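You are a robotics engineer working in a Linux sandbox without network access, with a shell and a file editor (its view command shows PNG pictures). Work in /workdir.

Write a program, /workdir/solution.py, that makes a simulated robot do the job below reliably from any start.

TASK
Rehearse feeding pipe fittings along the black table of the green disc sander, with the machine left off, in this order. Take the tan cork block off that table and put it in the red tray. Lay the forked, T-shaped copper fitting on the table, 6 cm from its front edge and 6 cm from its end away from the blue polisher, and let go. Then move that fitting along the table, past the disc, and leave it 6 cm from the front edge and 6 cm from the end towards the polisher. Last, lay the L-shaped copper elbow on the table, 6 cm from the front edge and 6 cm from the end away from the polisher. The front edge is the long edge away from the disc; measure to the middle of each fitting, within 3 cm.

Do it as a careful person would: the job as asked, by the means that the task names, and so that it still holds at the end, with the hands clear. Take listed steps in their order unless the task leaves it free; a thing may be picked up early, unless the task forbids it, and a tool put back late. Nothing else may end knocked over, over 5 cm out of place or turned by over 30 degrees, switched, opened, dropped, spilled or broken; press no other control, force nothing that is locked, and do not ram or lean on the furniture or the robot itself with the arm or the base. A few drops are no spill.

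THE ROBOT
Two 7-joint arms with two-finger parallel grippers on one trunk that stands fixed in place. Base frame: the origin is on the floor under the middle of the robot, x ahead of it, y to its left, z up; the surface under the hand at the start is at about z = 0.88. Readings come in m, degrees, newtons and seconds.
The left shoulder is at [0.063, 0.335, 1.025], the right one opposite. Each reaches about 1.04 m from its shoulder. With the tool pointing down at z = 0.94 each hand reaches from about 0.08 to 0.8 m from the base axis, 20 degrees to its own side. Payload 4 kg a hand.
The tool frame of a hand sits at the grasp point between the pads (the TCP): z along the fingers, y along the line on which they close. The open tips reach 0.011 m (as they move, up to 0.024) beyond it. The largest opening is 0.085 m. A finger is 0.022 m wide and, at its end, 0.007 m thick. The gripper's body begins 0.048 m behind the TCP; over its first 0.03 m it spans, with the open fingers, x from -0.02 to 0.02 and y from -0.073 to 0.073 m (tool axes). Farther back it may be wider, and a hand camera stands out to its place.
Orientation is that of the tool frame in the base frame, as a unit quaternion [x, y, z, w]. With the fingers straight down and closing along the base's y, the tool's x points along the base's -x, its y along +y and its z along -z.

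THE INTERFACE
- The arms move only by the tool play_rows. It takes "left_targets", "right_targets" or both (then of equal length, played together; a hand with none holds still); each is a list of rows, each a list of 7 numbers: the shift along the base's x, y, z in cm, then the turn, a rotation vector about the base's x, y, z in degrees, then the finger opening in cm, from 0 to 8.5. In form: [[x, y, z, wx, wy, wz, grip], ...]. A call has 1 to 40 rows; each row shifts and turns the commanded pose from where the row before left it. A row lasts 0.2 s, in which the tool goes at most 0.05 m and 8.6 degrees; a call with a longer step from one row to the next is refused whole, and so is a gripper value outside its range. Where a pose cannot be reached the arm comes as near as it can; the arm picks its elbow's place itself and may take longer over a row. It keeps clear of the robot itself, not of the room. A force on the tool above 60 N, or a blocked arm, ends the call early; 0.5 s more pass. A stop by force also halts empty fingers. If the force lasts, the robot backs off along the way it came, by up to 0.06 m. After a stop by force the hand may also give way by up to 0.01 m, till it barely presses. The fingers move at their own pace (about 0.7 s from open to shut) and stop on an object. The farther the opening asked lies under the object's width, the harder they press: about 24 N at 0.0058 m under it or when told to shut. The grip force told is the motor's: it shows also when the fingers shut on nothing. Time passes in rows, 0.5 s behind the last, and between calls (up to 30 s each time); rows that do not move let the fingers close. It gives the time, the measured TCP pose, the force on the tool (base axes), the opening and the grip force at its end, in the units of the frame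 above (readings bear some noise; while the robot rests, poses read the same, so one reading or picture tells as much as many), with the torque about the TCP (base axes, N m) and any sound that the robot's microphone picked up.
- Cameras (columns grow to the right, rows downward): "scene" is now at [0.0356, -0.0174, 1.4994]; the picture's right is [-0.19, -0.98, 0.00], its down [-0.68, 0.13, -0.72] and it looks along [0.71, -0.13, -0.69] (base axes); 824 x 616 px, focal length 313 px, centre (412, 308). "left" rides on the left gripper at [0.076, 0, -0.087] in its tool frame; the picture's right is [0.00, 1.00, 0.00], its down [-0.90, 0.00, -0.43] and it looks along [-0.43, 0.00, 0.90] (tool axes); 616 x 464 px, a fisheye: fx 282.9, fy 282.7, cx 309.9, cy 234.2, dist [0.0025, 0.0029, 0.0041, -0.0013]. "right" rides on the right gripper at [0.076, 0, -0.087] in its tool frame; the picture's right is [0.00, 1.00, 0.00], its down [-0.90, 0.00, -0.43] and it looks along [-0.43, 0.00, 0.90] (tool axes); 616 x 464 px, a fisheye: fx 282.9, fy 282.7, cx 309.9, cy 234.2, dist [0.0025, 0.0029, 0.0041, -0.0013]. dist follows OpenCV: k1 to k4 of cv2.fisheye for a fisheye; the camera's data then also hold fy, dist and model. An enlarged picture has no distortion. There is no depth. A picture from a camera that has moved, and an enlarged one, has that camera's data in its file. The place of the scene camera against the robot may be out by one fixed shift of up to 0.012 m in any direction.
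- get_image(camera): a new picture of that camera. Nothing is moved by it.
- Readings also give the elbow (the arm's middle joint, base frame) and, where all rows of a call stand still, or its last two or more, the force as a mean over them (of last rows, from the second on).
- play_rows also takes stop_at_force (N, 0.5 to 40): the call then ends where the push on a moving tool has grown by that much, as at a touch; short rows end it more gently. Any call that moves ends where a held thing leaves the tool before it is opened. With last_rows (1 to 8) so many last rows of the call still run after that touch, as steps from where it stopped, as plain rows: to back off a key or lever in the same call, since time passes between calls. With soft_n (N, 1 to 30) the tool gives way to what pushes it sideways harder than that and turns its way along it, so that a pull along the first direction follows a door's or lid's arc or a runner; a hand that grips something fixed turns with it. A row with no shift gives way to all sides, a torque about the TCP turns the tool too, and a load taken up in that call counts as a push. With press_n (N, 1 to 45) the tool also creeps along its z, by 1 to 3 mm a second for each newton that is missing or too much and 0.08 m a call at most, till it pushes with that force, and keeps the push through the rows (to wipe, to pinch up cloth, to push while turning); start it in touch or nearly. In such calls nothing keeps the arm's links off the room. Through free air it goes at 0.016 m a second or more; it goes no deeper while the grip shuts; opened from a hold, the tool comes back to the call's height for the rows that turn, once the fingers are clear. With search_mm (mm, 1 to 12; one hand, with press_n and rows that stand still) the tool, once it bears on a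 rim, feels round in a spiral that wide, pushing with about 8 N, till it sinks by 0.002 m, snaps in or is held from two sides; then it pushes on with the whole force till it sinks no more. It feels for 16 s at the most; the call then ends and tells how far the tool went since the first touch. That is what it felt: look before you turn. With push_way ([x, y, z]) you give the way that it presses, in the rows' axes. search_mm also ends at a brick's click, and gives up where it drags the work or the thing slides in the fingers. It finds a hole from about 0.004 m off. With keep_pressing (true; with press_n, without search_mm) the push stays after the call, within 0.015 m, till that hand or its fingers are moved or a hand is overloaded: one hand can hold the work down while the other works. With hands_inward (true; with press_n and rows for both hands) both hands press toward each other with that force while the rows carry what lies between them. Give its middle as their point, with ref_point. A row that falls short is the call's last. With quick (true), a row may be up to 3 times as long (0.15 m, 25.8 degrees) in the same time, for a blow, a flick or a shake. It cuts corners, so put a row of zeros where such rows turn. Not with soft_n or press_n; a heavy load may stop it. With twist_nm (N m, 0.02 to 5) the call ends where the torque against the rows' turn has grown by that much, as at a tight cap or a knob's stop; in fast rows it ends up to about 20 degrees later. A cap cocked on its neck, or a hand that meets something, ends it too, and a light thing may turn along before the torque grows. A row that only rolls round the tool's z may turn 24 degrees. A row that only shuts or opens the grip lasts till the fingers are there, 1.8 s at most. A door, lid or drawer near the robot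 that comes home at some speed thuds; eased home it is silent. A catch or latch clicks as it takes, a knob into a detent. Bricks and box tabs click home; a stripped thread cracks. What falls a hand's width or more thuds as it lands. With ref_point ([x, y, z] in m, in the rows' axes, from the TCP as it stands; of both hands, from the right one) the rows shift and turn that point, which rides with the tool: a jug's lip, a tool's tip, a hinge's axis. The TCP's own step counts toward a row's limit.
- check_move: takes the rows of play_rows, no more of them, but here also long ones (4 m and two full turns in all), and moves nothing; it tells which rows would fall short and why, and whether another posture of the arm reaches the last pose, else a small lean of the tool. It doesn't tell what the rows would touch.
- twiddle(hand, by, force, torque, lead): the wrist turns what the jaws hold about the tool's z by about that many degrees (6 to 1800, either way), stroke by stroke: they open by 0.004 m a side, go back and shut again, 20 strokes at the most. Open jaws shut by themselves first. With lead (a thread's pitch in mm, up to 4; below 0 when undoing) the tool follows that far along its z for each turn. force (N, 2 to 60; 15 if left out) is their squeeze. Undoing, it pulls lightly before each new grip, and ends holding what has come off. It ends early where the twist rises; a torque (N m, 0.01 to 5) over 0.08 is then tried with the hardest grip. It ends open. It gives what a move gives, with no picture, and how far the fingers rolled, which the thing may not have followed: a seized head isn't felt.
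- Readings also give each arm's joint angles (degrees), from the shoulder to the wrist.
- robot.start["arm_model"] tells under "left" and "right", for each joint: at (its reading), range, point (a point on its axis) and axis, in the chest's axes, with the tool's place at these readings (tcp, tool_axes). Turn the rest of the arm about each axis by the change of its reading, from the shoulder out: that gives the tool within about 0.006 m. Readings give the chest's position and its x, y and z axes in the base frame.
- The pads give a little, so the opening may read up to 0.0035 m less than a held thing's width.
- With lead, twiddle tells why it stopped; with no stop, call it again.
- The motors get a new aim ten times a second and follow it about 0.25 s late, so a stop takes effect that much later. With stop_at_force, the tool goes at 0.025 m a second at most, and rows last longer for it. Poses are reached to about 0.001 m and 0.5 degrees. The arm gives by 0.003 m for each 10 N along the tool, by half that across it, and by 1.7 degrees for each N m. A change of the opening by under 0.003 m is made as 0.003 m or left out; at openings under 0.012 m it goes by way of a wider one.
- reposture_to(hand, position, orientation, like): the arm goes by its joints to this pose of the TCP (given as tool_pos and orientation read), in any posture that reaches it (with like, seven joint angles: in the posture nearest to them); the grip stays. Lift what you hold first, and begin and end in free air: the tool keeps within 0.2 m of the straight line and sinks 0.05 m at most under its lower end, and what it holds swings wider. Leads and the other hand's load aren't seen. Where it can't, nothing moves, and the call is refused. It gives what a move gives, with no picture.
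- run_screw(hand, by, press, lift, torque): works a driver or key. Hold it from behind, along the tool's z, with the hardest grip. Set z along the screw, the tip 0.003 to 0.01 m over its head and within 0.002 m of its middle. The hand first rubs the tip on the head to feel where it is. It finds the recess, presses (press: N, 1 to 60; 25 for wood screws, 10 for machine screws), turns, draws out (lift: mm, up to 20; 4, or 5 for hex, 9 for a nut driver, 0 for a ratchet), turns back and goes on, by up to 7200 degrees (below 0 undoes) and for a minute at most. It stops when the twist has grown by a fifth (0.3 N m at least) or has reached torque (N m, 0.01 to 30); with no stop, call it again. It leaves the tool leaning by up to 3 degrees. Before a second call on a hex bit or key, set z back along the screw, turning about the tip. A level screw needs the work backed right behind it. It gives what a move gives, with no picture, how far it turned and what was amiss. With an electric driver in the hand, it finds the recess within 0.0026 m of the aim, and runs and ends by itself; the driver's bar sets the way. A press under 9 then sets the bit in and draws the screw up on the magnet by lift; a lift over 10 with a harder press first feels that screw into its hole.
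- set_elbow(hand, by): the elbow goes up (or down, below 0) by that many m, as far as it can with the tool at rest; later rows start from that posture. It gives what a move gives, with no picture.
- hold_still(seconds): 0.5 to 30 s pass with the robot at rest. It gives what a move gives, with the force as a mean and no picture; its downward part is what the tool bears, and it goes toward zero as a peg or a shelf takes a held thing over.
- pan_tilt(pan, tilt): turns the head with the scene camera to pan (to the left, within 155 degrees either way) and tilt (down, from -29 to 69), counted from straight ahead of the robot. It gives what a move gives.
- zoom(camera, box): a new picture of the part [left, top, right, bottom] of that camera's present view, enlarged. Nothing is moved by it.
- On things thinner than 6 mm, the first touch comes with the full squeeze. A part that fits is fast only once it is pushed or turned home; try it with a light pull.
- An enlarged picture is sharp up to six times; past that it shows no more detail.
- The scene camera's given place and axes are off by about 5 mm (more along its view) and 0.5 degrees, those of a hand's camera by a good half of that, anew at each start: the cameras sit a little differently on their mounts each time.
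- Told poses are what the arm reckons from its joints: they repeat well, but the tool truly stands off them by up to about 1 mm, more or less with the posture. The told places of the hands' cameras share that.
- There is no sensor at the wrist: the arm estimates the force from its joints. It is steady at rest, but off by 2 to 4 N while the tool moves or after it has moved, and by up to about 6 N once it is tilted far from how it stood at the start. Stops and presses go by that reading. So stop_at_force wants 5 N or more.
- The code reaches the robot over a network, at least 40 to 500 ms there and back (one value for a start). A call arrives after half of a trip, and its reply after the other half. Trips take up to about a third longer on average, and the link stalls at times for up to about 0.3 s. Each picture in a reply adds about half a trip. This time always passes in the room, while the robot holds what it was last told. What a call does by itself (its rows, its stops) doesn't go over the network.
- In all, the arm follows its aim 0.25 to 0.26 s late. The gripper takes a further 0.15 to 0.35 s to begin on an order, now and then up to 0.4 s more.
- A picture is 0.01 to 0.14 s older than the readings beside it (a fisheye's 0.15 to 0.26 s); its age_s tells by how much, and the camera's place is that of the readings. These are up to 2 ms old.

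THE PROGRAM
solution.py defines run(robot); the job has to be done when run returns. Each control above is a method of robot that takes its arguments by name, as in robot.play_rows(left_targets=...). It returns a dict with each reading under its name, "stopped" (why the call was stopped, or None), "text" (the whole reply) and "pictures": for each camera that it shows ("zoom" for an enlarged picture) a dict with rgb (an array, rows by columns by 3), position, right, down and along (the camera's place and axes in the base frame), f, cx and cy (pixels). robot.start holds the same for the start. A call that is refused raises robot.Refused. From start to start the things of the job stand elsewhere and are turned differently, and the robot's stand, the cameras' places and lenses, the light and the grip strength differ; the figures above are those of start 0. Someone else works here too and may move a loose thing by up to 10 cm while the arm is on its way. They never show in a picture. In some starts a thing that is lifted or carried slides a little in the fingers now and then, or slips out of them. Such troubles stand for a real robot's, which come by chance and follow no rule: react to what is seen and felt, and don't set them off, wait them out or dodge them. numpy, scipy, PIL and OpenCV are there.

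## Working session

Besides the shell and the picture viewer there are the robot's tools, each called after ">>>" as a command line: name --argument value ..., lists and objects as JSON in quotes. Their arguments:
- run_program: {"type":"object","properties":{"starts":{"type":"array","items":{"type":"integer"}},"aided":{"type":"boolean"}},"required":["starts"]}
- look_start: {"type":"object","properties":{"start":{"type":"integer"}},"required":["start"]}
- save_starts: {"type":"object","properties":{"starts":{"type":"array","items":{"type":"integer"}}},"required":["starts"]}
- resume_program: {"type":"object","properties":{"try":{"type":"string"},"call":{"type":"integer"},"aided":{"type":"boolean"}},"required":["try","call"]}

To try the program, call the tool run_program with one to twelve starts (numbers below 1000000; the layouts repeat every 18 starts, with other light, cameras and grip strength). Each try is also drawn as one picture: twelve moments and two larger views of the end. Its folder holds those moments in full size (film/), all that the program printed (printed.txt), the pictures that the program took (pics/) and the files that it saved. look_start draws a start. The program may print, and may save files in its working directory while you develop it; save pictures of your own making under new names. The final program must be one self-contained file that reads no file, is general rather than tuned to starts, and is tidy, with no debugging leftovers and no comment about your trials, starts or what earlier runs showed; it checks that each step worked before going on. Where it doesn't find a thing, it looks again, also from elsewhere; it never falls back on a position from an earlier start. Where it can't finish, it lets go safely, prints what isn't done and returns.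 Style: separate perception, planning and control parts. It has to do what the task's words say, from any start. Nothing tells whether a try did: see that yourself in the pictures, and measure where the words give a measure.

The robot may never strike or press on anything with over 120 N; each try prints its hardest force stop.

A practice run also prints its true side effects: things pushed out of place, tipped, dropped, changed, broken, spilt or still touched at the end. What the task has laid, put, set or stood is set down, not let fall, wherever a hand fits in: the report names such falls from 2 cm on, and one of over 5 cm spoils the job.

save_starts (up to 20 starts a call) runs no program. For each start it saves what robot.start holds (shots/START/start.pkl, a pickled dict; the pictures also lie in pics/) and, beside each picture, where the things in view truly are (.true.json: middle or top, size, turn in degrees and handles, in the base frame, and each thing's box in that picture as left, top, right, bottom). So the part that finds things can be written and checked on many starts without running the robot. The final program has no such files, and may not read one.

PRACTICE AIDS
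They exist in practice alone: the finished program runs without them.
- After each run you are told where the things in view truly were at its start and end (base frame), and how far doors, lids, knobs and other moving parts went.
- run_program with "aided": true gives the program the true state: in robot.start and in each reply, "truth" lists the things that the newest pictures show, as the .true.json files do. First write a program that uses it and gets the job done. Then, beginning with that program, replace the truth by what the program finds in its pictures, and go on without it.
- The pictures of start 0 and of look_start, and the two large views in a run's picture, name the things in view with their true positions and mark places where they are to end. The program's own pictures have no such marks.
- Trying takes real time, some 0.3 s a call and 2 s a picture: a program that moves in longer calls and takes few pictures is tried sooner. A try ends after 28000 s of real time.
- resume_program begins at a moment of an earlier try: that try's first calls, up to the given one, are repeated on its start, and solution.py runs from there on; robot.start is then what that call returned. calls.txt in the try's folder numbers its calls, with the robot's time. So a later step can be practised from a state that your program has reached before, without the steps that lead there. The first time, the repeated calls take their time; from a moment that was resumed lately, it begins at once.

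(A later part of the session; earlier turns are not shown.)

```bash
cd /workdir; ls; ls runs | tail -30; wc -l src/*; cat src/a_things.py src/b_perception.py
```

```text
build.sh
camlib.py
col.py
ed.py
lg.sh
meas.py
pics
runs
shots
solution.py
src
src_v1
start0
stats.py
t_fk.py
t_mask.py
t_perc.py
t_plan.py
t_rep.py
t_tab.py
truth.py
vw.py
wire.py
wire2.py
007_start8
008_start2
008_start3
008_start4
008_start5
008_start6
008_start7
009_start10
009_start11
009_start12
009_start4
009_start8
009_start9
010_start13
010_start14
010_start15
010_start16
010_start17
011_start100
011_start101
011_start102
011_start103
011_start104
011_start105
011_start106
011_start107
011_start108
011_start109
011_start110
011_start111
  154 src/a_things.py
  158 src/b_perception.py
  128 src/c_survey.py
  303 src/d_planning.py
  147 src/e_control.py
  333 src/f_job.py
   62 src/z_dev.py
 1285 total
"""Rehearse feeding pipe fittings along the table of the disc sander.

Parts, in this order: the things of the job, perception, planning, control, the job.
Lengths are in metres and angles in radians, in the base frame unless said otherwise.
"""
from dataclasses import dataclass, replace
from itertools import product

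import cv2
import numpy as np
from scipy.spatial import cKDTree
from scipy.spatial.transform import Rotation

DEG = np.pi / 180
SIDES = ("left", "right")


class Trouble(Exception):
    """A step went wrong in a way that a new look and a new try may mend."""


class Lost(Trouble):
    """A thing that is needed isn't seen from anywhere."""


def other(side):
    return SIDES[side == "left"]


def wrap(angle, period=2 * np.pi):
    return (angle + period / 2) % period - period / 2


def turned(points, angle):
    """Points (2D or 3D) turned about the vertical."""
    out = np.array(points, float)
    x, y = out[..., 0].copy(), out[..., 1].copy()
    out[..., 0] = x * np.cos(angle) - y * np.sin(angle)
    out[..., 1] = x * np.sin(angle) + y * np.cos(angle)
    return out


def ramp(value, zero, one):
    return np.clip((value - zero) / (one - zero), 0, 1)


# ======================================================================================
# The things of the job
# ======================================================================================

BENCH_HEIGHT = 0.88
TABLE_OVER_BENCH = 0.20
TABLE_DEPTH, TABLE_LENGTH = 0.147, 0.29
BENCH_FRONT = -0.255        # the bench's front edge, from the middle of the sander's table
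EDGE_DISTANCE = 0.06        # of a laid fitting from the table's front edge and from its end
PIPE_RADIUS = 0.00875
TRAY_FLOOR = 0.004


@dataclass(frozen=True)
class Place:
    """Where a thing lies: its middle, the height of what bears it, and its turn."""
    x: float
    y: float
    z: float
    yaw: float

    @property
    def point(self):
        return np.array([self.x, self.y, self.z])

    def to_base(self, points):
        return turned(points, self.yaw) + self.point

    def to_local(self, points):
        return turned(np.asarray(points) - self.point, -self.yaw)

    def distance(self, other):
        return float(np.linalg.norm(self.point - other.point))


@dataclass(frozen=True)
class Hold:
    """A way to pinch a thing, in its own frame; the jaws close across the heading."""
    x: float
    y: float
    heading: float
    width: float
    tip_gap: float
    cost: float = 0.0


@dataclass(frozen=True, eq=False)
class Shape:
    name: str
    paint: str          # the colour that marks it in a picture
    size: tuple
    period: float       # it looks the same after this turn
    slices: tuple       # level outlines (n x 3) that together make up the painted body
    holds: tuple = ()
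    least_shown: float = 0.75      # so much of it has to show in a picture to be sure of it

    @property
    def radius(self):
        return np.hypot(*self.size[:2]) / 2


def level(outline, height):
    return np.c_[outline, np.full(len(outline), height)]


def slab(length, width, bottom, top):
    outline = np.array([[1, 1], [-1, 1], [-1, -1], [1, -1]]) * [length / 2, width / 2]
    return tuple(level(outline, height) for height in np.linspace(bottom, top, 10))


def pipe(line):
    """The slices of a pipe that lies along a centre line."""
    line = np.array(line)
    normals = turned(np.gradient(line, axis=0), np.pi / 2)
    normals /= np.linalg.norm(normals, axis=1, keepdims=True)
    slices = []
    for angle in np.linspace(-75, 75, 7) * DEG:
        side = normals * PIPE_RADIUS * np.cos(angle)
        outline = np.vstack([line + side, (line - side)[::-1]])
        slices.append(level(outline, PIPE_RADIUS * (1 + np.sin(angle))))
    return tuple(slices)


def elbow_line(corner=0.0135, leg=0.036, bend=0.0145):
    arc = [(corner - bend + bend * np.cos(a), -corner + bend + bend * np.sin(a))
           for a in np.linspace(-90, 0, 9) * DEG]
    return [(corner - leg, -corner), *arc, (corner, leg - corner)]


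TABLE = Shape("sander's table", "black", (TABLE_DEPTH, TABLE_LENGTH, 0.0), np.pi,
              slab(TABLE_DEPTH, TABLE_LENGTH, -0.009, 0.0), least_shown=0.5)
TRAY = Shape("red tray", "red", (0.2, 0.15, 0.035), np.pi, slab(0.198, 0.148, 0.003, 0.035), least_shown=0.3)
BLOCK = Shape("cork block", "cork", (0.1, 0.058, 0.028), np.pi, slab(0.095, 0.054, 0.013, 0.027),
              tuple(Hold(x, 0.0, 0.0, 0.058, 0.007, 1500 * x * x)
                    for x in np.linspace(-0.03, 0.03, 7)), least_shown=0.55)
TEE = Shape("copper tee", "copper", (0.056, 0.039, 0.018), 2 * np.pi,
            pipe([(-0.028, -0.0105), (0.028, -0.0105)]) + pipe([(0, -0.0105), (0, 0.0195)]),
            (Hold(0.0, 0.0, 0.0, 0.039, 0.0025), Hold(0.0, -0.0095, np.pi / 2, 0.056, 0.0025, 0.3)))
ELBOW = Shape("copper elbow", "copper", (0.045, 0.045, 0.018), 2 * np.pi, pipe(elbow_line()),
              (Hold(-0.0135, -0.0135, 0.0, 0.0175, 0.0025),
               Hold(0.0135, 0.0135, np.pi / 2, 0.0175, 0.0025)))


def finger_tip(width):
    """How far the finger tips reach beyond the TCP at this opening."""
    return np.sqrt(0.0575 ** 2 - (width / 2 - 0.0055) ** 2) - 0.033


# ======================================================================================
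# Perception
# ======================================================================================

BENCH_COLOUR = np.array([150.0, 122.0, 86.0])     # pictures are balanced to this bench colour
GLINT = 0.007                                     # gaps in a paint up to this wide are glints


def paint_share(paint, colours):
    """How surely (0 to 1) each balanced colour is the named paint."""
    red, green, blue = np.moveaxis(colours, -1, 0)
    redness = red - 1.78 * green + 0.78 * blue
    yellowness = green - blue
    if paint == "copper":
        lit, shaded = ramp(redness, 14, 26), ramp(red - 1.23 * green, 22, 34)
        return np.maximum(lit, shaded) * ramp(red, 70, 90)
    if paint == "red":
        return np.maximum(ramp(redness, 22, 38), ramp(red / (green + 4), 1.6, 1.85))
    if paint == "cork":
        return ramp(yellowness, 20, 32) * ramp(redness, 26, 16) * ramp(redness, -32, -20)
    if paint == "black":
        return ramp(red, 115, 85) * ramp(yellowness, 32, 20) * ramp(blue - red, 28, 16)
    if paint == "green":
        return ramp(green - red, 2, 12) * ramp(yellowness, 15, 30)
    if paint == "blue":
        return ramp(blue - red, 10, 22)
    if paint == "not bench":
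        return np.maximum.reduce([ramp(red, 104, 90), ramp(green, 172, 186), ramp(redness, 14, 26)])
    raise ValueError(paint)


class View:
    """A picture with its camera: tells the colour that a point in the room is seen in."""

    def __init__(self, picture, shift=(0, 0, 0), gain=(1, 1, 1)):
        self.colours = (picture["rgb"] * np.asarray(gain)).astype(np.float32)
        self.origin = np.asarray(picture["position"]) + shift
        self.axes = np.array([picture["right"], picture["down"], picture["along"]])
        self.focal = np.array([picture["f"], picture.get("fy", picture["f"])])
        self.centre = np.array([picture["cx"], picture["cy"]])
        self.fisheye = picture["dist"] if picture.get("model") == "fisheye" else None
        self.clear = np.ones(self.colours.shape[:2], np.uint8)
        if self.fisheye is not None:
            rows, columns = np.indices(self.clear.shape)
            self.clear[np.hypot(columns - self.centre[0], rows - self.centre[1]) > 1.04 * self.focal[0]] = 0

    def project(self, points):
        local = (np.asarray(points) - self.origin) @ self.axes.T
        if self.fisheye is None:
            return local[..., :2] / np.maximum(local[..., 2:], 1e-3) * self.focal + self.centre
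        off_axis = np.hypot(local[..., 0], local[..., 1]) + 1e-9
        angle = np.minimum(np.arctan2(off_axis, local[..., 2]), 1.5)
        radius = angle * np.polyval([*self.fisheye[::-1], 1.0], angle ** 2)
        return local[..., :2] * (radius / off_axis)[..., None] * self.focal + self.centre

    def hide(self, points, margin=3):
        """Leave out the part of the picture that the body round these points covers."""
        hull = cv2.convexHull(np.clip(self.project(points), -3000, 3000).astype(np.int32))
        cv2.fillPoly(self.clear, [hull], 0)
        cv2.polylines(self.clear, [hull], True, 0, 2 * margin)

    def hide_fingers(self, tcp, axes, width):
        tip, inner = finger_tip(width), width / 2
        boxes = [((-0.02, 0.02), (-0.07, 0.07), (-0.09, -0.046))]
        for side in (1, -1):
            boxes.append(((-0.011, 0.011), (side * inner, side * (inner + 0.009)), (tip - 0.045, tip)))
            boxes.append(((-0.02, 0.02), (side * inner, side * (inner + 0.032)), (-0.07, tip - 0.038)))
        for box in boxes:
            points = np.array(list(product(*(np.linspace(*span, 4) for span in box))))
            self.hide(points @ axes.T + tcp)

    def sample(self, points):
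        """Colours at a 2D array of points, and whether each of them is in plain view."""
        pixels = self.project(points).astype(np.float32)
        return (cv2.remap(self.colours, pixels, None, cv2.INTER_LINEAR),
                cv2.remap(self.clear, pixels, None, cv2.INTER_NEAREST) > 0)

    def cast(self, points, height):
        """Where the lines of sight through these points meet a level plane."""
        rays = points - self.origin
        return self.origin + rays * ((height - self.origin[2]) / rays[..., 2:])


def level_grid(x, y, z, half, step):
    """Points on a level plane round (x, y); rows go along x and columns along y."""
    xs, ys = (np.arange(-n, n + 1) * step for n in np.ceil(np.asarray(half) / step).astype(int))
    return np.stack(np.meshgrid(x + xs, y + ys, [z], indexing="ij"), -1)[:, :, 0]


def disc(radius):
    size = 2 * int(round(radius)) + 1
    return cv2.getStructuringElement(cv2.MORPH_ELLIPSE, (size, size))


def colour_gain(view, points):
    """The factors that balance a camera, from points of which most lie on the bare bench."""
    colours, clear = view.sample(points)
    return BENCH_COLOUR / np.median(colours[clear], axis=0)


def silhouette(view, shape, place, grid):
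    """Which points of a level grid the thing covers, as this camera sees it."""
    step = grid[1, 0, 0] - grid[0, 0, 0]
    mask = np.zeros(grid.shape[:2], np.uint8)
    for outline in shape.slices:
        cells = (view.cast(place.to_base(outline), grid[0, 0, 2]) - grid[0, 0])[:, 1::-1] / step
        cv2.fillPoly(mask, [np.round(cells * 16).astype(np.int32)], 1, shift=4)
    return mask


def match(view, shape, around, half, yaws, step, allowed, counted):
    """Slide the thing's silhouette over the picture; gives the best place and its score.

    The score is 1 where a band inside the silhouette's outline has the thing's paint and one outside has none.
    allowed(points) tells where its middle may lie, counted(points) which parts of the picture count.
    """
    height = around.z + np.mean([outline[0, 2] for outline in shape.slices])
    band = max(2, round(min(0.25 * shape.radius, 0.02) / step))
    extent = shape.radius + shape.size[2] + band * step
    patch = level_grid(around.x, around.y, height, (extent, extent), step)
    margin = len(patch) // 2
    area = level_grid(around.x, around.y, height, np.add(half, margin * step), step)
    colours, clear = view.sample(area)
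    share = cv2.morphologyEx(paint_share(shape.paint, colours), cv2.MORPH_CLOSE, disc(GLINT / 2 / step))
    clear &= counted(area)
    evidence = ((2 * share - 1) * clear).astype(np.float32)
    middles = area[margin:-margin, margin:-margin]
    barred = ~allowed(middles)
    best, best_sum, best_score = around, -1.0, -1.0
    for yaw in yaws:
        inside = silhouette(view, shape, replace(around, yaw=yaw), patch)
        ring, rim = cv2.dilate(inside, disc(band)) - inside, inside - cv2.erode(inside, disc(1.4 * band))
        template = (rim / rim.sum() - ring / ring.sum()).astype(np.float32) / 2
        sums = cv2.matchTemplate(evidence, template, cv2.TM_CCORR)
        sums[barred] = -1
        row, column = np.unravel_index(sums.argmax(), sums.shape)
        if sums[row, column] > best_sum:
            shown = np.sum(np.abs(template) * clear[row:row + len(patch), column:column + len(patch)])
            best, best_sum = Place(*middles[row, column, :2], around.z, yaw), sums[row, column]
            best_score = float(best_sum / max(shown, shape.least_shown))
    return best, best_score


def everywhere(points):
    return np.ones(points.shape[:-1], bool)


def find(view, shape, around, half, allowed=everywhere, counted=everywhere):
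    """Search for the thing within half (x, y) of a place, from coarse to fine."""
    step, turn = shape.radius / 16, 10 * DEG
    place, score = match(view, shape, around, half, np.arange(0, shape.period, turn), step, allowed, counted)
    for finer in (2.5, 2.5):
        yaws = place.yaw + np.linspace(-turn, turn, 9)
        place, score = match(view, shape, place, (2 * step, 2 * step), yaws, step / finer, allowed, counted)
        step, turn = step / finer, turn / 4
    return place, score
```

```bash
cd /workdir; cat src/c_survey.py src/d_planning.py
```

```text
@dataclass
class Layout:
    """What is known of the room. The table's frame has x towards the disc."""
    table: Place
    polisher_y: float       # along the table, from its middle
    things: dict
    clutter: np.ndarray     # points (n x 2) of the bench that other low things cover

    @property
    def bench_height(self):
        return self.table.z - TABLE_OVER_BENCH

    def spot(self, towards_polisher):
        """The place on the table that is 6 cm from its front edge and from one of its ends."""
        end = np.sign(self.polisher_y) * (1 if towards_polisher else -1)
        local = [EDGE_DISTANCE - TABLE_DEPTH / 2, end * (TABLE_LENGTH / 2 - EDGE_DISTANCE), 0]
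        return Place(*self.table.to_base(local), self.table.yaw)

    def over_table(self, points, margin=0.0):
        local = np.abs(self.table.to_local(points))
        return (local[..., 0] < TABLE_DEPTH / 2 + margin) & (local[..., 1] < TABLE_LENGTH / 2 + margin)

    def over_tray(self, points, margin=0.0):
        if TRAY not in self.things:
            return ~everywhere(points)
        local = np.abs(self.things[TRAY].to_local(points))
        return (local[..., 0] < TRAY.size[0] / 2 + margin) & (local[..., 1] < TRAY.size[1] / 2 + margin)

    def over_free_bench(self, points):
        """Whether points lie over the bench, in front of the machines or between them."""
        x, y, _ = np.moveaxis(self.table.to_local(points), -1, 0)
        in_front = (x < -0.02) & (y * np.sign(self.polisher_y) > -0.35) | (x < -0.11)
        between = (x < 0.25) & (np.abs(y) > 0.14) & (np.abs(y) < 0.35)
        return (x > BENCH_FRONT) & (np.abs(y) < 0.8) & (in_front | between)

    def is_on_table(self, place):
        return abs(place.z - self.table.z) < 0.02

    def in_tray(self, shape):
        place = self.things.get(shape)
        return place is not None and not self.is_on_table(place) and self.over_tray(place.point, -0.025)


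SURE, TABLE_SURE = 0.55, 0.4       # the least score of a sighting; the glossy table scores lower


def painted_points(view, paint, grid):
    colours, clear = view.sample(grid)
    mask = ((paint_share(paint, colours) > 0.5) & clear).astype(np.uint8)
    return grid[cv2.morphologyEx(mask, cv2.MORPH_OPEN, disc(1)) > 0]


def find_table(view, around, half, counted=everywhere):
    """The black table, with the x of its frame pointing away from the robot."""
    place, score = find(view, TABLE, around, half, counted=counted)
    return replace(place, yaw=wrap(place.yaw, np.pi)), score


def measure_table(view, rough):
    """The table by its front edge and its ends; its back edge is lost in the disc's shade."""
    return find_table(view, rough, (0.04, 0.04), lambda points: rough.to_local(points)[..., 0] < 0.04)


def find_machines(view):
    """The table at the green sander and the offset of the blue polisher along it, or None."""
    height = BENCH_HEIGHT + TABLE_OVER_BENCH
    green = painted_points(view, "green", level_grid(0.55, 0.0, height, (0.3, 0.6), 0.005))
    if len(green) < 100:
        return None
    front = green[green[:, 0] <= np.percentile(green[:, 0], 10)]
    table, score = find_table(view, Place(*np.median(front, axis=0) + [0.13, 0, 0], 0.0), (0.12, 0.12))
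    blue = painted_points(view, "blue", level_grid(table.x + 0.05, table.y, height - 0.06, (0.12, 0.8), 0.005))
    if score < TABLE_SURE or len(blue) < 100:
        return None
    return table, float(np.median(table.to_local(blue)[:, 1]))


def find_thing(view, layout, shape, around, half):
    """The best sighting of a loose thing on the surface at around's height, with its score."""
    if layout.is_on_table(around):
        def allowed(points):
            return layout.over_table(points, 0.005)

        def counted(points):
            return layout.over_table(view.cast(points, layout.table.z), -0.002)
    else:
        allowed = layout.over_free_bench

        def counted(points):
            if shape.paint != "copper":
                return everywhere(points)
            at_rim = view.cast(points, layout.bench_height + TRAY.size[2])
            return ~layout.over_tray(points, 0.008) & ~layout.over_tray(at_rim, 0.008)

    place, score = find(view, shape, around, half, allowed, counted)
    rival = {TEE: ELBOW, ELBOW: TEE}.get(shape)
    if rival and find(view, rival, place, (0.02, 0.02), allowed, counted)[1] > score:
        def elsewhere(points):
            return allowed(points) & (np.linalg.norm((points - place.point)[..., :2], axis=-1) > 0.03)
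        return find(view, shape, around, half, elsewhere, counted)
    return place, score


def find_anywhere(view, layout, shape):
    """Where on the bench or the table a loose thing lies, or None."""
    bench = Place(*layout.table.to_base([-0.02, 0, -TABLE_OVER_BENCH]), 0)
    sightings = [find_thing(view, layout, shape, bench, (0.25, 0.7))]
    if shape is not TRAY:
        sightings.append(find_thing(view, layout, shape, layout.table, (0.09, 0.16)))
    place, score = max(sightings, key=lambda sighting: sighting[1])
    return place if score > SURE else None


def find_clutter(view, layout):
    """Points of the bench that things other than those of the job stand on."""
    grid = level_grid(layout.table.x - 0.1, layout.table.y, layout.bench_height + 0.02, (0.2, 0.7), 0.003)
    points = painted_points(view, "not bench", grid)
    keep = layout.over_free_bench(points - [0.015, 0, 0]) & layout.over_free_bench(points)
    keep &= ~layout.over_table(view.cast(points, layout.table.z), 0.01) & ~layout.over_tray(points, 0.025)
    for shape, place in layout.things.items():
        if shape is not TRAY and not layout.is_on_table(place):
            local = np.abs(place.to_local(points))[:, :2]
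            keep &= np.any(local > np.array(shape.size[:2]) / 2 + 0.01, axis=1)
    return points[keep, :2]


# ======================================================================================
# Planning
#
# A pose is [x, y, z, spin, lean_x, lean_y]: the TCP, the heading of the side of the hand
# that bears its camera, and the angle by which the fingers point away from straight down,
# as a level vector. The spin isn't wrapped, so that paths respect the last joint's ends.
# ======================================================================================

SHUT = 0.0
WIDE_OPEN = 0.085
PITCHES = np.array([-30, -15, 0, 10, 20, 30, 40, 50, 60]) * DEG
HOVER, NEAR, RAISED = 0.09, 0.04, 0.022       # distances of the hand from where it works
OVER_RIM = 0.065                              # of a thing over the tray's floor, before it is lowered
CLUTTER_HEIGHT = 0.04


def tool_axes(poses):
    """The tool's axes (as columns) at one or many poses."""
    flat = np.reshape(poses, (-1, 6))
    lean = Rotation.from_rotvec(np.c_[flat[:, 5], -flat[:, 4], np.zeros(len(flat))])
    spin = Rotation.from_rotvec(np.outer(flat[:, 3], [0, 0, 1]))
    return ((lean * spin).as_matrix() * [1, -1, -1]).reshape(*np.shape(poses)[:-1], 3, 3)


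def shifted(poses, shift):
    out = np.array(poses, float)
    out[..., :3] += shift
    return out


def backed(poses, distance):
    return shifted(poses, -distance * tool_axes(poses)[..., 2])


def span(start, end):
    """The shift and the turn from one pose to another."""
    change = end - start
    return np.linalg.norm(change[:3]), abs(change[3]) + np.linalg.norm(change[4:])


def effort(start, end):
    shift, turn = span(start, end)
    return np.hypot(shift, 0.15 * turn)


def unit(vectors):
    return vectors / (np.linalg.norm(vectors, axis=-1, keepdims=True) + 1e-12)


class Arm:
    """An arm's reach, reckoned with its elbow up."""

    def __init__(self, side, model, chest):
        joints = np.array(model["point"])
        self.side = side
        self.shoulder = joints[1] + chest
        self.upper = np.linalg.norm(joints[3] - joints[1])
        self.fore = np.linalg.norm(joints[5] - joints[3])
        self.hand = np.linalg.norm(np.array(model["tcp"]) - joints[5])

    def posture(self, poses):
        """The wrist, the forearm's direction, the bends of elbow and wrist and the hand's roll."""
        axes = tool_axes(poses)
        wrist = poses[..., :3] - self.hand * axes[..., 2]
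        way = wrist - self.shoulder
        length = np.linalg.norm(way, axis=-1)
        elbow_bend = np.arccos(np.clip((length ** 2 - self.upper ** 2 - self.fore ** 2)
                                       / (2 * self.upper * self.fore), -1, 1))
        azimuth = np.arctan2(way[..., 1], way[..., 0])
        slope = np.arcsin(way[..., 2] / length) - np.arctan2(self.upper * np.sin(elbow_bend),
                                                             self.fore + self.upper * np.cos(elbow_bend))
        forearm = np.stack([np.cos(slope) * np.cos(azimuth), np.cos(slope) * np.sin(azimuth), np.sin(slope)], -1)
        wrist_bend = np.arccos(np.clip(np.sum(forearm * axes[..., 2], -1), -1, 1))
        hinge = unit(np.cross(forearm, axes[..., 2]))
        roll = np.arctan2(np.sum(axes[..., 0] * hinge, -1), -np.sum(axes[..., 1] * hinge, -1))
        plain_roll = poses[..., 3] - azimuth
        return wrist, forearm, elbow_bend, wrist_bend, plain_roll + wrap(roll - plain_roll)

    def unwound(self, poses):
        """The same poses, with the spins at which the last joint is within its range."""
        out = np.array(poses, float)
        roll = self.posture(out)[4]
        out[..., 3] += wrap(roll) - roll
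        return out

    def strain(self, poses):
        """0 where the joints are at ease, 1 where one is as near its end as it may come."""
        _, _, elbow_bend, wrist_bend, roll = self.posture(poses)
        eased = [(elbow_bend, 45, 20), (elbow_bend, 120, 138), (wrist_bend, 98, 114), (wrist_bend, 35, 18),
                 (np.abs(roll), 125, 162)]
        return np.max([np.maximum((angle / DEG - ease) / (end - ease), 0) for angle, ease, end in eased], axis=0)

    def rest_pose(self):
        azimuth = np.sign(self.shoulder[1]) * 55 * DEG
        return np.array([*(self.shoulder + turned([0.26, 0, 0.17], azimuth)), azimuth, 0, 0])


def finger_balls(opening):
    """Balls (x, y, z, radius in the tool's frame) that stand for the two finger tips."""
    tip, inner = finger_tip(opening), opening / 2
    return np.array([(x, side * (inner + radius), tip - back, radius)
                     for x in (-0.007, 0.007) for side in (1, -1)
                     for back, radius in ((0.004, 0.004), (0.02, 0.005))])


def hand_balls(opening):
    """Balls that stand for the rest of the hand, its cameras and the wrist."""
    tip, inner = finger_tip(opening), opening / 2
    knuckles = [(x, side * y, z, 0.009) for x in (-0.011, 0.011) for side in (1, -1)
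                for y, z in ((inner + 0.022, tip - 0.046), (0.054 + 0.06 * opening, -0.066 - 0.25 * opening))]
    column = [(0, 0, -0.075, 0.032), (0, 0, -0.11, 0.04), (0, 0, -0.15, 0.046), (0, 0, -0.19, 0.047),
              (0, 0, -0.23, 0.052), (0, 0, -0.3, 0.08)]
    cameras = [(0.081, 0, -0.1, 0.024), (-0.036, 0, -0.098, 0.022), (-0.036, 0, -0.125, 0.022),
               *((0.058, y, -0.143, 0.021) for y in (-0.03, 0, 0.03))]
    return np.array(knuckles + column + cameras)


def thing_balls(shape):
    """Balls that stand for a thing, in its own frame."""
    radius = shape.size[2] / 2
    xs, ys = (np.linspace(radius - side / 2, side / 2 - radius, count) for side, count in zip(shape.size, (3, 2)))
    return np.array([(x, y, radius, radius) for x in xs for y in ys])


class Obstacles:
    """The room as boxes, to keep one arm clear of; the thing being handled is left out."""

    def __init__(self, layout, arm, idle_arm, handled=None):
        table, low = layout.table, -TABLE_OVER_BENCH
        polisher, far = layout.polisher_y, -np.sign(layout.polisher_y)
        origin, idle = Place(0, 0, 0, 0), Place(*idle_arm.rest_pose()[:4])
        self.arm = arm
        self.surfaces = [(table, (BENCH_FRONT, 0.6), (-2, 2), (low - 0.2, low)),
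                         (table, (-TABLE_DEPTH / 2, TABLE_DEPTH / 2), (-TABLE_LENGTH / 2, TABLE_LENGTH / 2), (-0.01, 0))]
        self.machines = [(table, (-0.016, 0.36), (-0.13, 0.13), (low, -0.05)),            # base and buttons
                         (table, (0.077, 0.1), (-0.118, 0.118), (-0.1, 0.138)),           # disc
                         (table, (0.095, 0.36), (-0.136, 0.136), (-0.1, 0.157)),          # guard and motor
                         (table, (-0.02, 0.2), (polisher - 0.11, polisher + 0.11), (low, 0.07)),
                         (table, (-0.11, 0.4), (far * 0.36, far * 0.8), (low, low + 0.06)),  # next machine
                         (table, (-0.12, 0.4), (far * 0.43, far * 0.8), (low, 0.4)),
                         (origin, (-0.1, 0.08), (-0.08, 0.08), (0.5, 1.6)),               # the robot's head
                         (idle, (-0.07, 0.11), (-0.08, 0.08), (-0.02, 0.4))]
        self.loose = []
        for shape, place in layout.things.items():
            x, y, height = shape.size[0] / 2, shape.size[1] / 2, (0, shape.size[2])
            if shape is TRAY:
                self.loose += [(place, (-x, x), (s * (y - 0.004), s * y), height) for s in (1, -1)]
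                self.loose += [(place, (s * (x - 0.004), s * x), (-y, y), height) for s in (1, -1)]
            elif shape is not handled:
                self.loose.append((place, (-x, x), (-y, y), height))
        self.clutter = cKDTree(layout.clutter) if len(layout.clutter) else None
        self.clutter_top = layout.bench_height + CLUTTER_HEIGHT

    @staticmethod
    def _box_gaps(boxes, centres):
        gaps = np.full(centres.shape[:-1], np.inf)
        for frame, *spans in boxes:
            spans = np.array(spans)
            beyond = np.abs(frame.to_local(centres) - spans.mean(1)) - np.abs(spans[:, 1] - spans[:, 0]) / 2
            gap = np.linalg.norm(np.maximum(beyond, 0), axis=-1) + np.minimum(beyond.max(-1), 0)
            gaps = np.minimum(gaps, gap)
        return gaps

    def clearances(self, poses, opening, load=None, landing=False):
        """The least gaps to fixed things and to loose things at each pose.

        When landing, the finger tips and the load may touch the bench and the table.
        """
        low = finger_balls(opening) if load is None else np.vstack([finger_balls(opening), load])
        balls = np.vstack([low, hand_balls(opening)])
        centres = np.einsum("...ij,nj->...ni", tool_axes(poses), balls[:, :3]) + poses[..., None, :3]
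        wrist, forearm = self.arm.posture(poses)[:2]
        centres = np.concatenate([centres, (wrist - 0.13 * forearm)[..., None, :]], axis=-2)
        radii = np.append(balls[:, 3], 0.055)
        to_surfaces = self._box_gaps(self.surfaces, centres)
        if landing:
            to_surfaces[..., :len(low)] = np.inf
        to_fixed = np.minimum(to_surfaces, self._box_gaps(self.machines, centres))
        to_loose = self._box_gaps(self.loose, centres)
        if self.clutter is not None:
            above = centres[..., 2] - self.clutter_top
            close = above < 0.08
            aside = self.clutter.query(centres[close][:, :2])[0]
            to_loose[close] = np.minimum(to_loose[close], np.hypot(aside, np.maximum(above[close], 0)))
        return (to_fixed - radii).min(-1), (to_loose - radii).min(-1)


def crowding(gaps, comfortable):
    """0 for a comfortable gap, rising ever faster to 1 for none."""
    lack = np.maximum(1 - gaps / comfortable, 0)
    return (lack ** 2 + lack ** 6) / 2


@dataclass(frozen=True)
class Grasp:
    """A hold taken with one hand, pitched about the line on which the jaws close."""
    side: str
    shape: Shape
    hold: Hold
    heading: float
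    pitch: float
    opening: float

    @property
    def cost(self):
        return self.hold.cost + (self.pitch / (50 * DEG)) ** 2 + (0.4 if self.pitch < 0 else 0)

    def pose(self, place):
        """The hand's pose when the thing lies at that place."""
        sine, cosine, tip = np.sin(self.pitch), np.cos(self.pitch), finger_tip(self.hold.width)
        half_finger = 0.011
        offset = [(half_finger - tip) * sine, 0, self.hold.tip_gap + half_finger * abs(sine) + tip * cosine]
        tcp = place.to_base(turned(offset, self.heading) + [self.hold.x, self.hold.y, 0])
        spin = place.yaw + self.heading
        return np.array([*tcp, spin, *turned([self.pitch, 0], spin)])

    def load(self):
        """The held thing as balls in the tool's frame."""
        pose, balls = self.pose(Place(0, 0, 0, 0)), thing_balls(self.shape)
        return np.c_[(balls[:, :3] - pose[:3]) @ tool_axes(pose), balls[:, 3]]


def grasps_of(shape, side):
    return [Grasp(side, shape, hold, hold.heading + flip, pitch, min(hold.width + 0.022, WIDE_OPEN))
            for hold in shape.holds for flip in (0, np.pi) for pitch in PITCHES]


def station_costs(obstacles, grasp, poses, load=None):
    """How awkward it is to work at each of these poses; infinite where it can't be done."""
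    stages = np.stack([poses, shifted(poses, [0, 0, RAISED]), backed(poses, NEAR), backed(poses, HOVER)], 1)
    strain = obstacles.arm.strain(stages).max(1)
    to_fixed, to_loose = (gaps.min(1) for gaps in obstacles.clearances(stages, grasp.opening, load, landing=True))
    costs = 2 * strain ** 2 + 16 * crowding(to_fixed, 0.028) + 10 * crowding(to_loose, 0.02)
    return np.where((strain < 1) & (to_fixed > 0.004), costs, np.inf)


def plan_transfer(obstacles, hand_poses, shape, source, goals, shunned=()):
    """The best grasp for taking a thing from its source to one of the goals, and that goal."""
    starts = []
    for side, room in obstacles.items():
        for grasp in grasps_of(shape, side):
            pose = room.arm.unwound(grasp.pose(source))
            cost = grasp.cost + station_costs(room, grasp, pose[None])[0] + 2.0 * shunned.count(grasp)
            starts.append((cost + 0.8 * effort(hand_poses[side], backed(pose, HOVER)), grasp, pose))
    best_cost, best = np.inf, None
    for cost, grasp, pose in sorted(starts, key=lambda start: start[0]):
        if cost >= best_cost:
            break
        room = obstacles[grasp.side]
        ends = room.arm.unwound([grasp.pose(goal) for goal in goals])
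        costs = cost + station_costs(room, grasp, ends, grasp.load()) + 0.25 * np.abs(ends[:, 3] - pose[3])
        if costs.min() < best_cost:
            best_cost, best = costs.min(), (grasp, goals[costs.argmin()])
    return best


def plan_routes(obstacles, layout, start, end, opening, load=None):
    """Clear paths (lists of poses) from start to end, the better ones first."""
    ends_gaps = obstacles.clearances(np.array([start, end]), opening, load)
    least_fixed, least_loose = (min(0.012, gaps.min() - 0.003) for gaps in ends_gaps)
    most_strain = max(1.0, obstacles.arm.strain(np.array([start, end])).max() + 0.05)

    def leg_cost(first, last):
        poses = np.linspace(first, last, 2 + int(effort(first, last) / 0.012))
        strain = obstacles.arm.strain(poses)
        to_fixed, to_loose = obstacles.clearances(poses, opening, load)
        if strain.max() > most_strain or to_fixed.min() < least_fixed or to_loose.min() < least_loose:
            return np.inf
        rate = 1 + strain ** 2 + 24 * crowding(to_fixed, 0.045) + 24 * crowding(to_loose, 0.03)
        if load is not None:
            rate += 2 * ramp(layout.table.to_local(poses[:, :3])[:, 0], BENCH_FRONT + 0.12, BENCH_FRONT)
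        return effort(first, last) * rate.mean()

    def ways_out(pose):
        heights = {pose[2], pose[2] + 0.045, *(max(pose[2], layout.table.z + rise) for rise in (0.06, 0.11))}
        vias = [shifted(pose, turned([-back, 0, height - pose[2]], layout.table.yaw))
                for height in sorted(heights) for back in (-0.05, 0, 0.05, 0.11, 0.17)]
        return [(cost, via) for via in vias if (cost := leg_cost(pose, via)) < np.inf]

    pairs = [(out + into, first, last) for out, first in ways_out(start) for into, last in ways_out(end)]
    routes = []
    for cost, first, last in sorted(pairs, key=lambda pair: pair[0] + effort(pair[1], pair[2])):
        if len(routes) >= 4 and cost + effort(first, last) > routes[0][0]:
            break
        cost += leg_cost(first, last)
        if cost < np.inf:
            routes.append((cost, [first, last, end]))
            routes.sort(key=lambda route: route[0])
    return [route for _, route in routes[:4]]


def table_view_pose(table, along=0.0):
    """A pose in front of the table from which the hand's camera sees all of it."""
    return np.array([*table.to_base([-0.115, along, 0.13]), table.yaw, *turned([36 * DEG, 0], table.yaw)])




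def search_poses(table):
    """Poses from which a hand's camera sees the table, and the bench beside and under it."""
    lean = turned([35 * DEG, 0], table.yaw)
    return [table_view_pose(table)] + [np.array([*table.to_base([-0.24, along, -0.06]), table.yaw, *lean])
                                       for along in (0.0, 0.25, -0.25, -0.5)]
```

```bash
cd /workdir; cat src/e_control.py src/z_dev.py build.sh lg.sh
```

```text
# ======================================================================================
# Control
# ======================================================================================

FAST, CARRY, SLOW, GENTLE, CREEP = 0.04, 0.03, 0.012, 0.005, 0.002      # the longest shift in a row
LONGEST_TURN = 7.5 * DEG
TOUCH, SNAG = 7.0, 25.0                     # newtons
REST_JOINTS = [-50, -4, 0, 84, 0, 101, 0]   # degrees: elbow up, last joint in the middle of its range


def rows_between(start, end, opening, step, count=None):
    """Rows of play_rows from one pose to another; the faster ones ease in and out."""
    shift, turn = span(start, end)
    count = count or int(np.ceil(max(shift / step, turn / LONGEST_TURN * FAST / max(step, CARRY), 1)))
    paces = np.ones(count) if step <= GENTLE else np.minimum(np.convolve(np.ones(count), np.ones(3) / 3), 1)
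    poses = start + np.outer(np.append(0, np.cumsum(paces)) / paces.sum(), end - start)
    turns = Rotation.from_matrix(tool_axes(poses))
    return np.c_[100 * np.diff(poses[:, :3], axis=0), (turns[1:] * turns[:-1].inv()).as_rotvec(degrees=True),
                 np.full(len(paces), 100 * opening)].tolist()


class Hands:
    """Moves the two hands and keeps their newest readings."""

    def __init__(self, robot):
        self.robot = robot
        self.reading = robot.start
        chest = np.array(robot.start["chest position"])
        self.arms = {side: Arm(side, robot.start["arm_model"][side], chest) for side in SIDES}
        self.opening = dict.fromkeys(SIDES, WIDE_OPEN)      # as last ordered
        self.held_width = dict.fromkeys(SIDES)              # None for an empty hand

    def axes(self, side):
        return Rotation.from_quat(self.reading[f"{side}_orientation"]).as_matrix()

    def width(self, side):
        return self.reading[f"{side}_width"]

    def is_wound_up(self, side):
        """Whether the shoulder's joints have crept far from their rest posture."""
        return abs(self.reading[f"{side}_joint angles"][0] - REST_JOINTS[0]) > 60

    def holds(self, side):
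        return self.held_width[side] is not None

    def pose(self, side):
        axes = self.axes(side)
        lean = unit(axes[:2, 2]) * np.arccos(np.clip(-axes[2, 2], -1, 1))
        pose = np.array([*self.reading[f"{side}_tool_pos"], 0, *lean])
        heading = tool_axes(pose).T @ axes[:, 0]
        pose[3] = np.arctan2(-heading[1], heading[0])
        return self.arms[side].unwound(pose)

    def _play(self, side, rows, **options):
        """Play rows, in as many calls as they need; tells whether they were stopped."""
        for first in range(0, len(rows), 40):
            self.reading = self.robot.play_rows(**{f"{side}_targets": rows[first:first + 40]}, **options)
            if self.holds(side) and self.width(side) < self.held_width[side] / 2:
                self.held_width[side] = None
                raise Trouble("the thing slipped out of the fingers")
            if self.reading["stopped"]:
                return True
        return False

    def _check_arrival(self, side, target):
        if self.reading["stopped"]:
            raise Trouble(f"the {side} hand was stopped: {self.reading['stopped']}")
        shift, turn = span(self.pose(side), target)
        if shift > 0.012 or turn > 6 * DEG:
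            raise Trouble(f"the {side} hand fell short of its aim")

    def move(self, side, target, step):
        self._play(side, rows_between(self.pose(side), target, self.opening[side], step))
        self._check_arrival(side, target)

    def draw_back(self, side):
        """Swing an arm by its joints from whatever posture it starts in to its rest pose."""
        rest = self.arms[side].rest_pose()
        self.reading = self.robot.reposture_to(hand=side, position=rest[:3].tolist(), like=REST_JOINTS,
                                               orientation=Rotation.from_matrix(tool_axes(rest)).as_quat().tolist())
        self._check_arrival(side, rest)

    def feel(self, side, target, step, force=TOUCH):
        """Move slowly towards a pose; tells whether a touch ended the move."""
        return self._play(side, rows_between(self.pose(side), target, self.opening[side], step), stop_at_force=force)

    def can_follow(self, side, route):
        poses = [self.pose(side), *route]
        rows = [row for first, last in zip(poses, poses[1:])
                for row in rows_between(first, last, self.opening[side], CREEP, count=12)]
        return "every row is in reach" in self.robot.check_move(**{f"{side}_targets": rows})["text"]

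    def follow(self, side, route, step):
        for pose in route:
            if effort(self.pose(side), pose) > 0.003:
                self.move(side, pose, step)

    def set_opening(self, side, opening):
        self.held_width[side] = None
        if opening != self.opening[side]:
            self.opening[side] = opening
            self._play(side, [[0, 0, 0, 0, 0, 0, 100 * opening]])

    def pinch(self, side, width):
        """Shut the fingers; tells whether they hold something of about that width."""
        self.set_opening(side, SHUT)
        if -0.007 < self.width(side) - width < 0.004:
            self.held_width[side] = self.width(side)
        return self.holds(side)


class Eyes:
    """Takes the pictures and turns them into views that are balanced and put right."""

    def __init__(self, robot, hands):
        self.robot, self.hands = robot, hands
        self.gain = {}
        self.head_shift = np.zeros(3)

    def balance(self, camera, picture, points):
        self.gain[camera] = colour_gain(View(picture), points)

    def head_picture(self):
        return self.robot.get_image(camera="scene")["pictures"]["scene"]

    def head_view(self, picture):
        return View(picture, self.head_shift, self.gain["scene"])

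    def head_close_up(self, points):
        """An enlarged view of the part of the head camera's picture that shows these points."""
        picture = self.head_picture()
        pixels = View(picture).project(points)
        size = picture["rgb"].shape[1::-1]
        box = np.clip([pixels.min(0), pixels.max(0)], 0, size).astype(int).ravel().tolist()
        return self.head_view(self.robot.zoom(camera="scene", box=box)["pictures"]["zoom"])

    def hand_view(self, side, load=None):
        """A view from a hand's camera, without the parts that the fingers and their load cover."""
        view = View(self.robot.get_image(camera=side)["pictures"][side], gain=self.gain[side])
        tcp, axes = self.hands.pose(side)[:3], self.hands.axes(side)
        view.hide_fingers(tcp, axes, self.hands.width(side))
        if load is not None:
            view.hide(np.vstack([load[:, :3] + load[:, 3:] * corner for corner in product((-1, 1), repeat=3)])
                      @ axes.T + tcp)
        return view


# ---- dev logging
import pickle as _pk, time as _time
import builtins as _b
_FH = []
def print(*a, **k):
    if not _FH: _FH.append(open('log.txt', 'w'))
    _b.print(*a, file=_FH[0], flush=True)
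    if a and str(a[0]).split(':')[0] in ('Trouble', 'Giving up', 'Not done'): _b.print(*[str(x)[:100] for x in a])
_LOG = []; _TRUTH = {}; _T = [0.0]
_NAMES = {TEE: 'copper tee', ELBOW: 'copper elbow', BLOCK: 'cork sanding block', TRAY: 'red knob tray', TABLE: 'sander table'}
class _Spy:
    def __init__(s, r): s._r = r; s.start = r.start; s.Refused = r.Refused; s.n = 0; s._note(r.start)
    def _note(s, r):
        for t in r.get('truth', []): _TRUTH[t['name']] = t
    def __getattr__(s, name):
        def call(**k):
            r = getattr(s._r, name)(**k); s.n += 1; s._note(r)
            if 't' in r: _T[0] = r['t']
            if name == 'play_rows':
                sides = [q for q in SIDES if q + '_targets' in k]; q = sides[0]
                print('  #%d t%.0f %s n%d %s pos %s w %.4f F %s J %s %s' % (s.n, r['t'], q[0], len(k[q + '_targets']), {a: b for a, b in k.items() if 'targets' not in a} or '', r[q + '_tool_pos'], r[q + '_width'], r[q + '_ft_force'], [int(j) for j in r[q + '_joint angles']], ('STOP ' + str(r['stopped'])[:200]) if r['stopped'] else ''), *[l for l in r['text'].split('\n') if 'sound' in l or 'hear' in l])
            if name == 'check_move' and 'every row' not in r['text']: print('  #%d CHECK' % s.n, r['text'][:300])
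            if name in ('get_image', 'zoom'):
                print('  #%d %s' % (s.n, name), k)
            return r
        return call
def _err(shape, p):
    t = _TRUTH.get(_NAMES[shape])
    if not t: return ''
    c = t.get('centre', t.get('top'))
    return 'err %.0f %.0f yaw %.0f (true %s tilt %s)' % (1e3 * (p.x - c[0]), 1e3 * (p.y - c[1]), wrap(p.yaw - t['yaw'] * DEG - (np.pi / 2 if shape is TABLE else 0), shape.period) / DEG, c, t.get('tilt'))
def _pack(v):
    d = dict(v.__dict__); d['colours'] = d['colours'].astype(np.float16); return d
_ft = find_thing
def find_thing(view, layout, shape, around, half, *a, **k):
    r = _ft(view, layout, shape, around, half, *a, **k); p, sc = r[:2]
    print('    SEE %s %s z%.3f (%.3f %.3f %.0f) score %.2f %s' % ('hand' if view.fisheye is not None else 'head', shape.name, p.z, p.x, p.y, p.yaw / DEG, sc, _err(shape, p)))
    return r
_mt = find_table
def find_table(*a):
    p, sc = _mt(*a); print('    TABLE', _err(TABLE, p), '(%.3f %.3f %.1f) score %.2f' % (p.x, p.y, p.yaw / DEG, sc)); return p, sc
_pt = plan_transfer
def plan_transfer(*a, **k):
    r = _pt(*a, **k)
    if r: g = r[0]; print('    PLAN', g.side, g.shape.name, 'hold %.3f %.3f w %.3f pitch %.0f' % (g.hold.x, g.hold.y, g.hold.width, g.pitch / DEG), 'goal %.3f %.3f %.0f' % (r[1].x, r[1].y, r[1].yaw / DEG))
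    return r
_vi = View.__init__; _VIEWS = []
def _init(self, picture, *a, **k):
    _vi(self, picture, *a, **k)
    if a or k: _VIEWS.append((self, picture['rgb'], a, k, dict(_TRUTH)))
View.__init__ = _init
_run = run
def run(robot):
    try: _run(_Spy(robot))
    finally:
        out = []
        for v, rgb, a, k, truth in _VIEWS:
            d = {q: w for q, w in v.__dict__.items() if q not in ('colours', 'clear')}
            out.append(dict(view=d, png=cv2.imencode('.png', rgb)[1], clear=cv2.imencode('.png', v.clear)[1], gain=k.get('gain', a[1] if len(a) > 1 else None), truth=truth))
        _pk.dump(out, open('views.pkl', 'wb'))
#!/bin/bash
cd /workdir/src; cat a_things.py b_perception.py c_survey.py d_planning.py e_control.py f_job.py > ../solution.py
[ "$1" = dev ] && cat z_dev.py >> ../solution.py
cd ..; python3 -c "import solution" && wc -l solution.py
#!/bin/bash
# compact log: troubles, plans, hand sightings, stops
grep -v "SEE head\|get_image\|zoom" runs/$1/log.txt | grep -v "^  #[0-9]* t[0-9]* . n[0-9]* .*\] $" | sed 's/STOP stopped in //; s/: the force on the tool changed.*/ touch/; s/J \[[^]]*\]//' | cut -c1-${2:-170}
```

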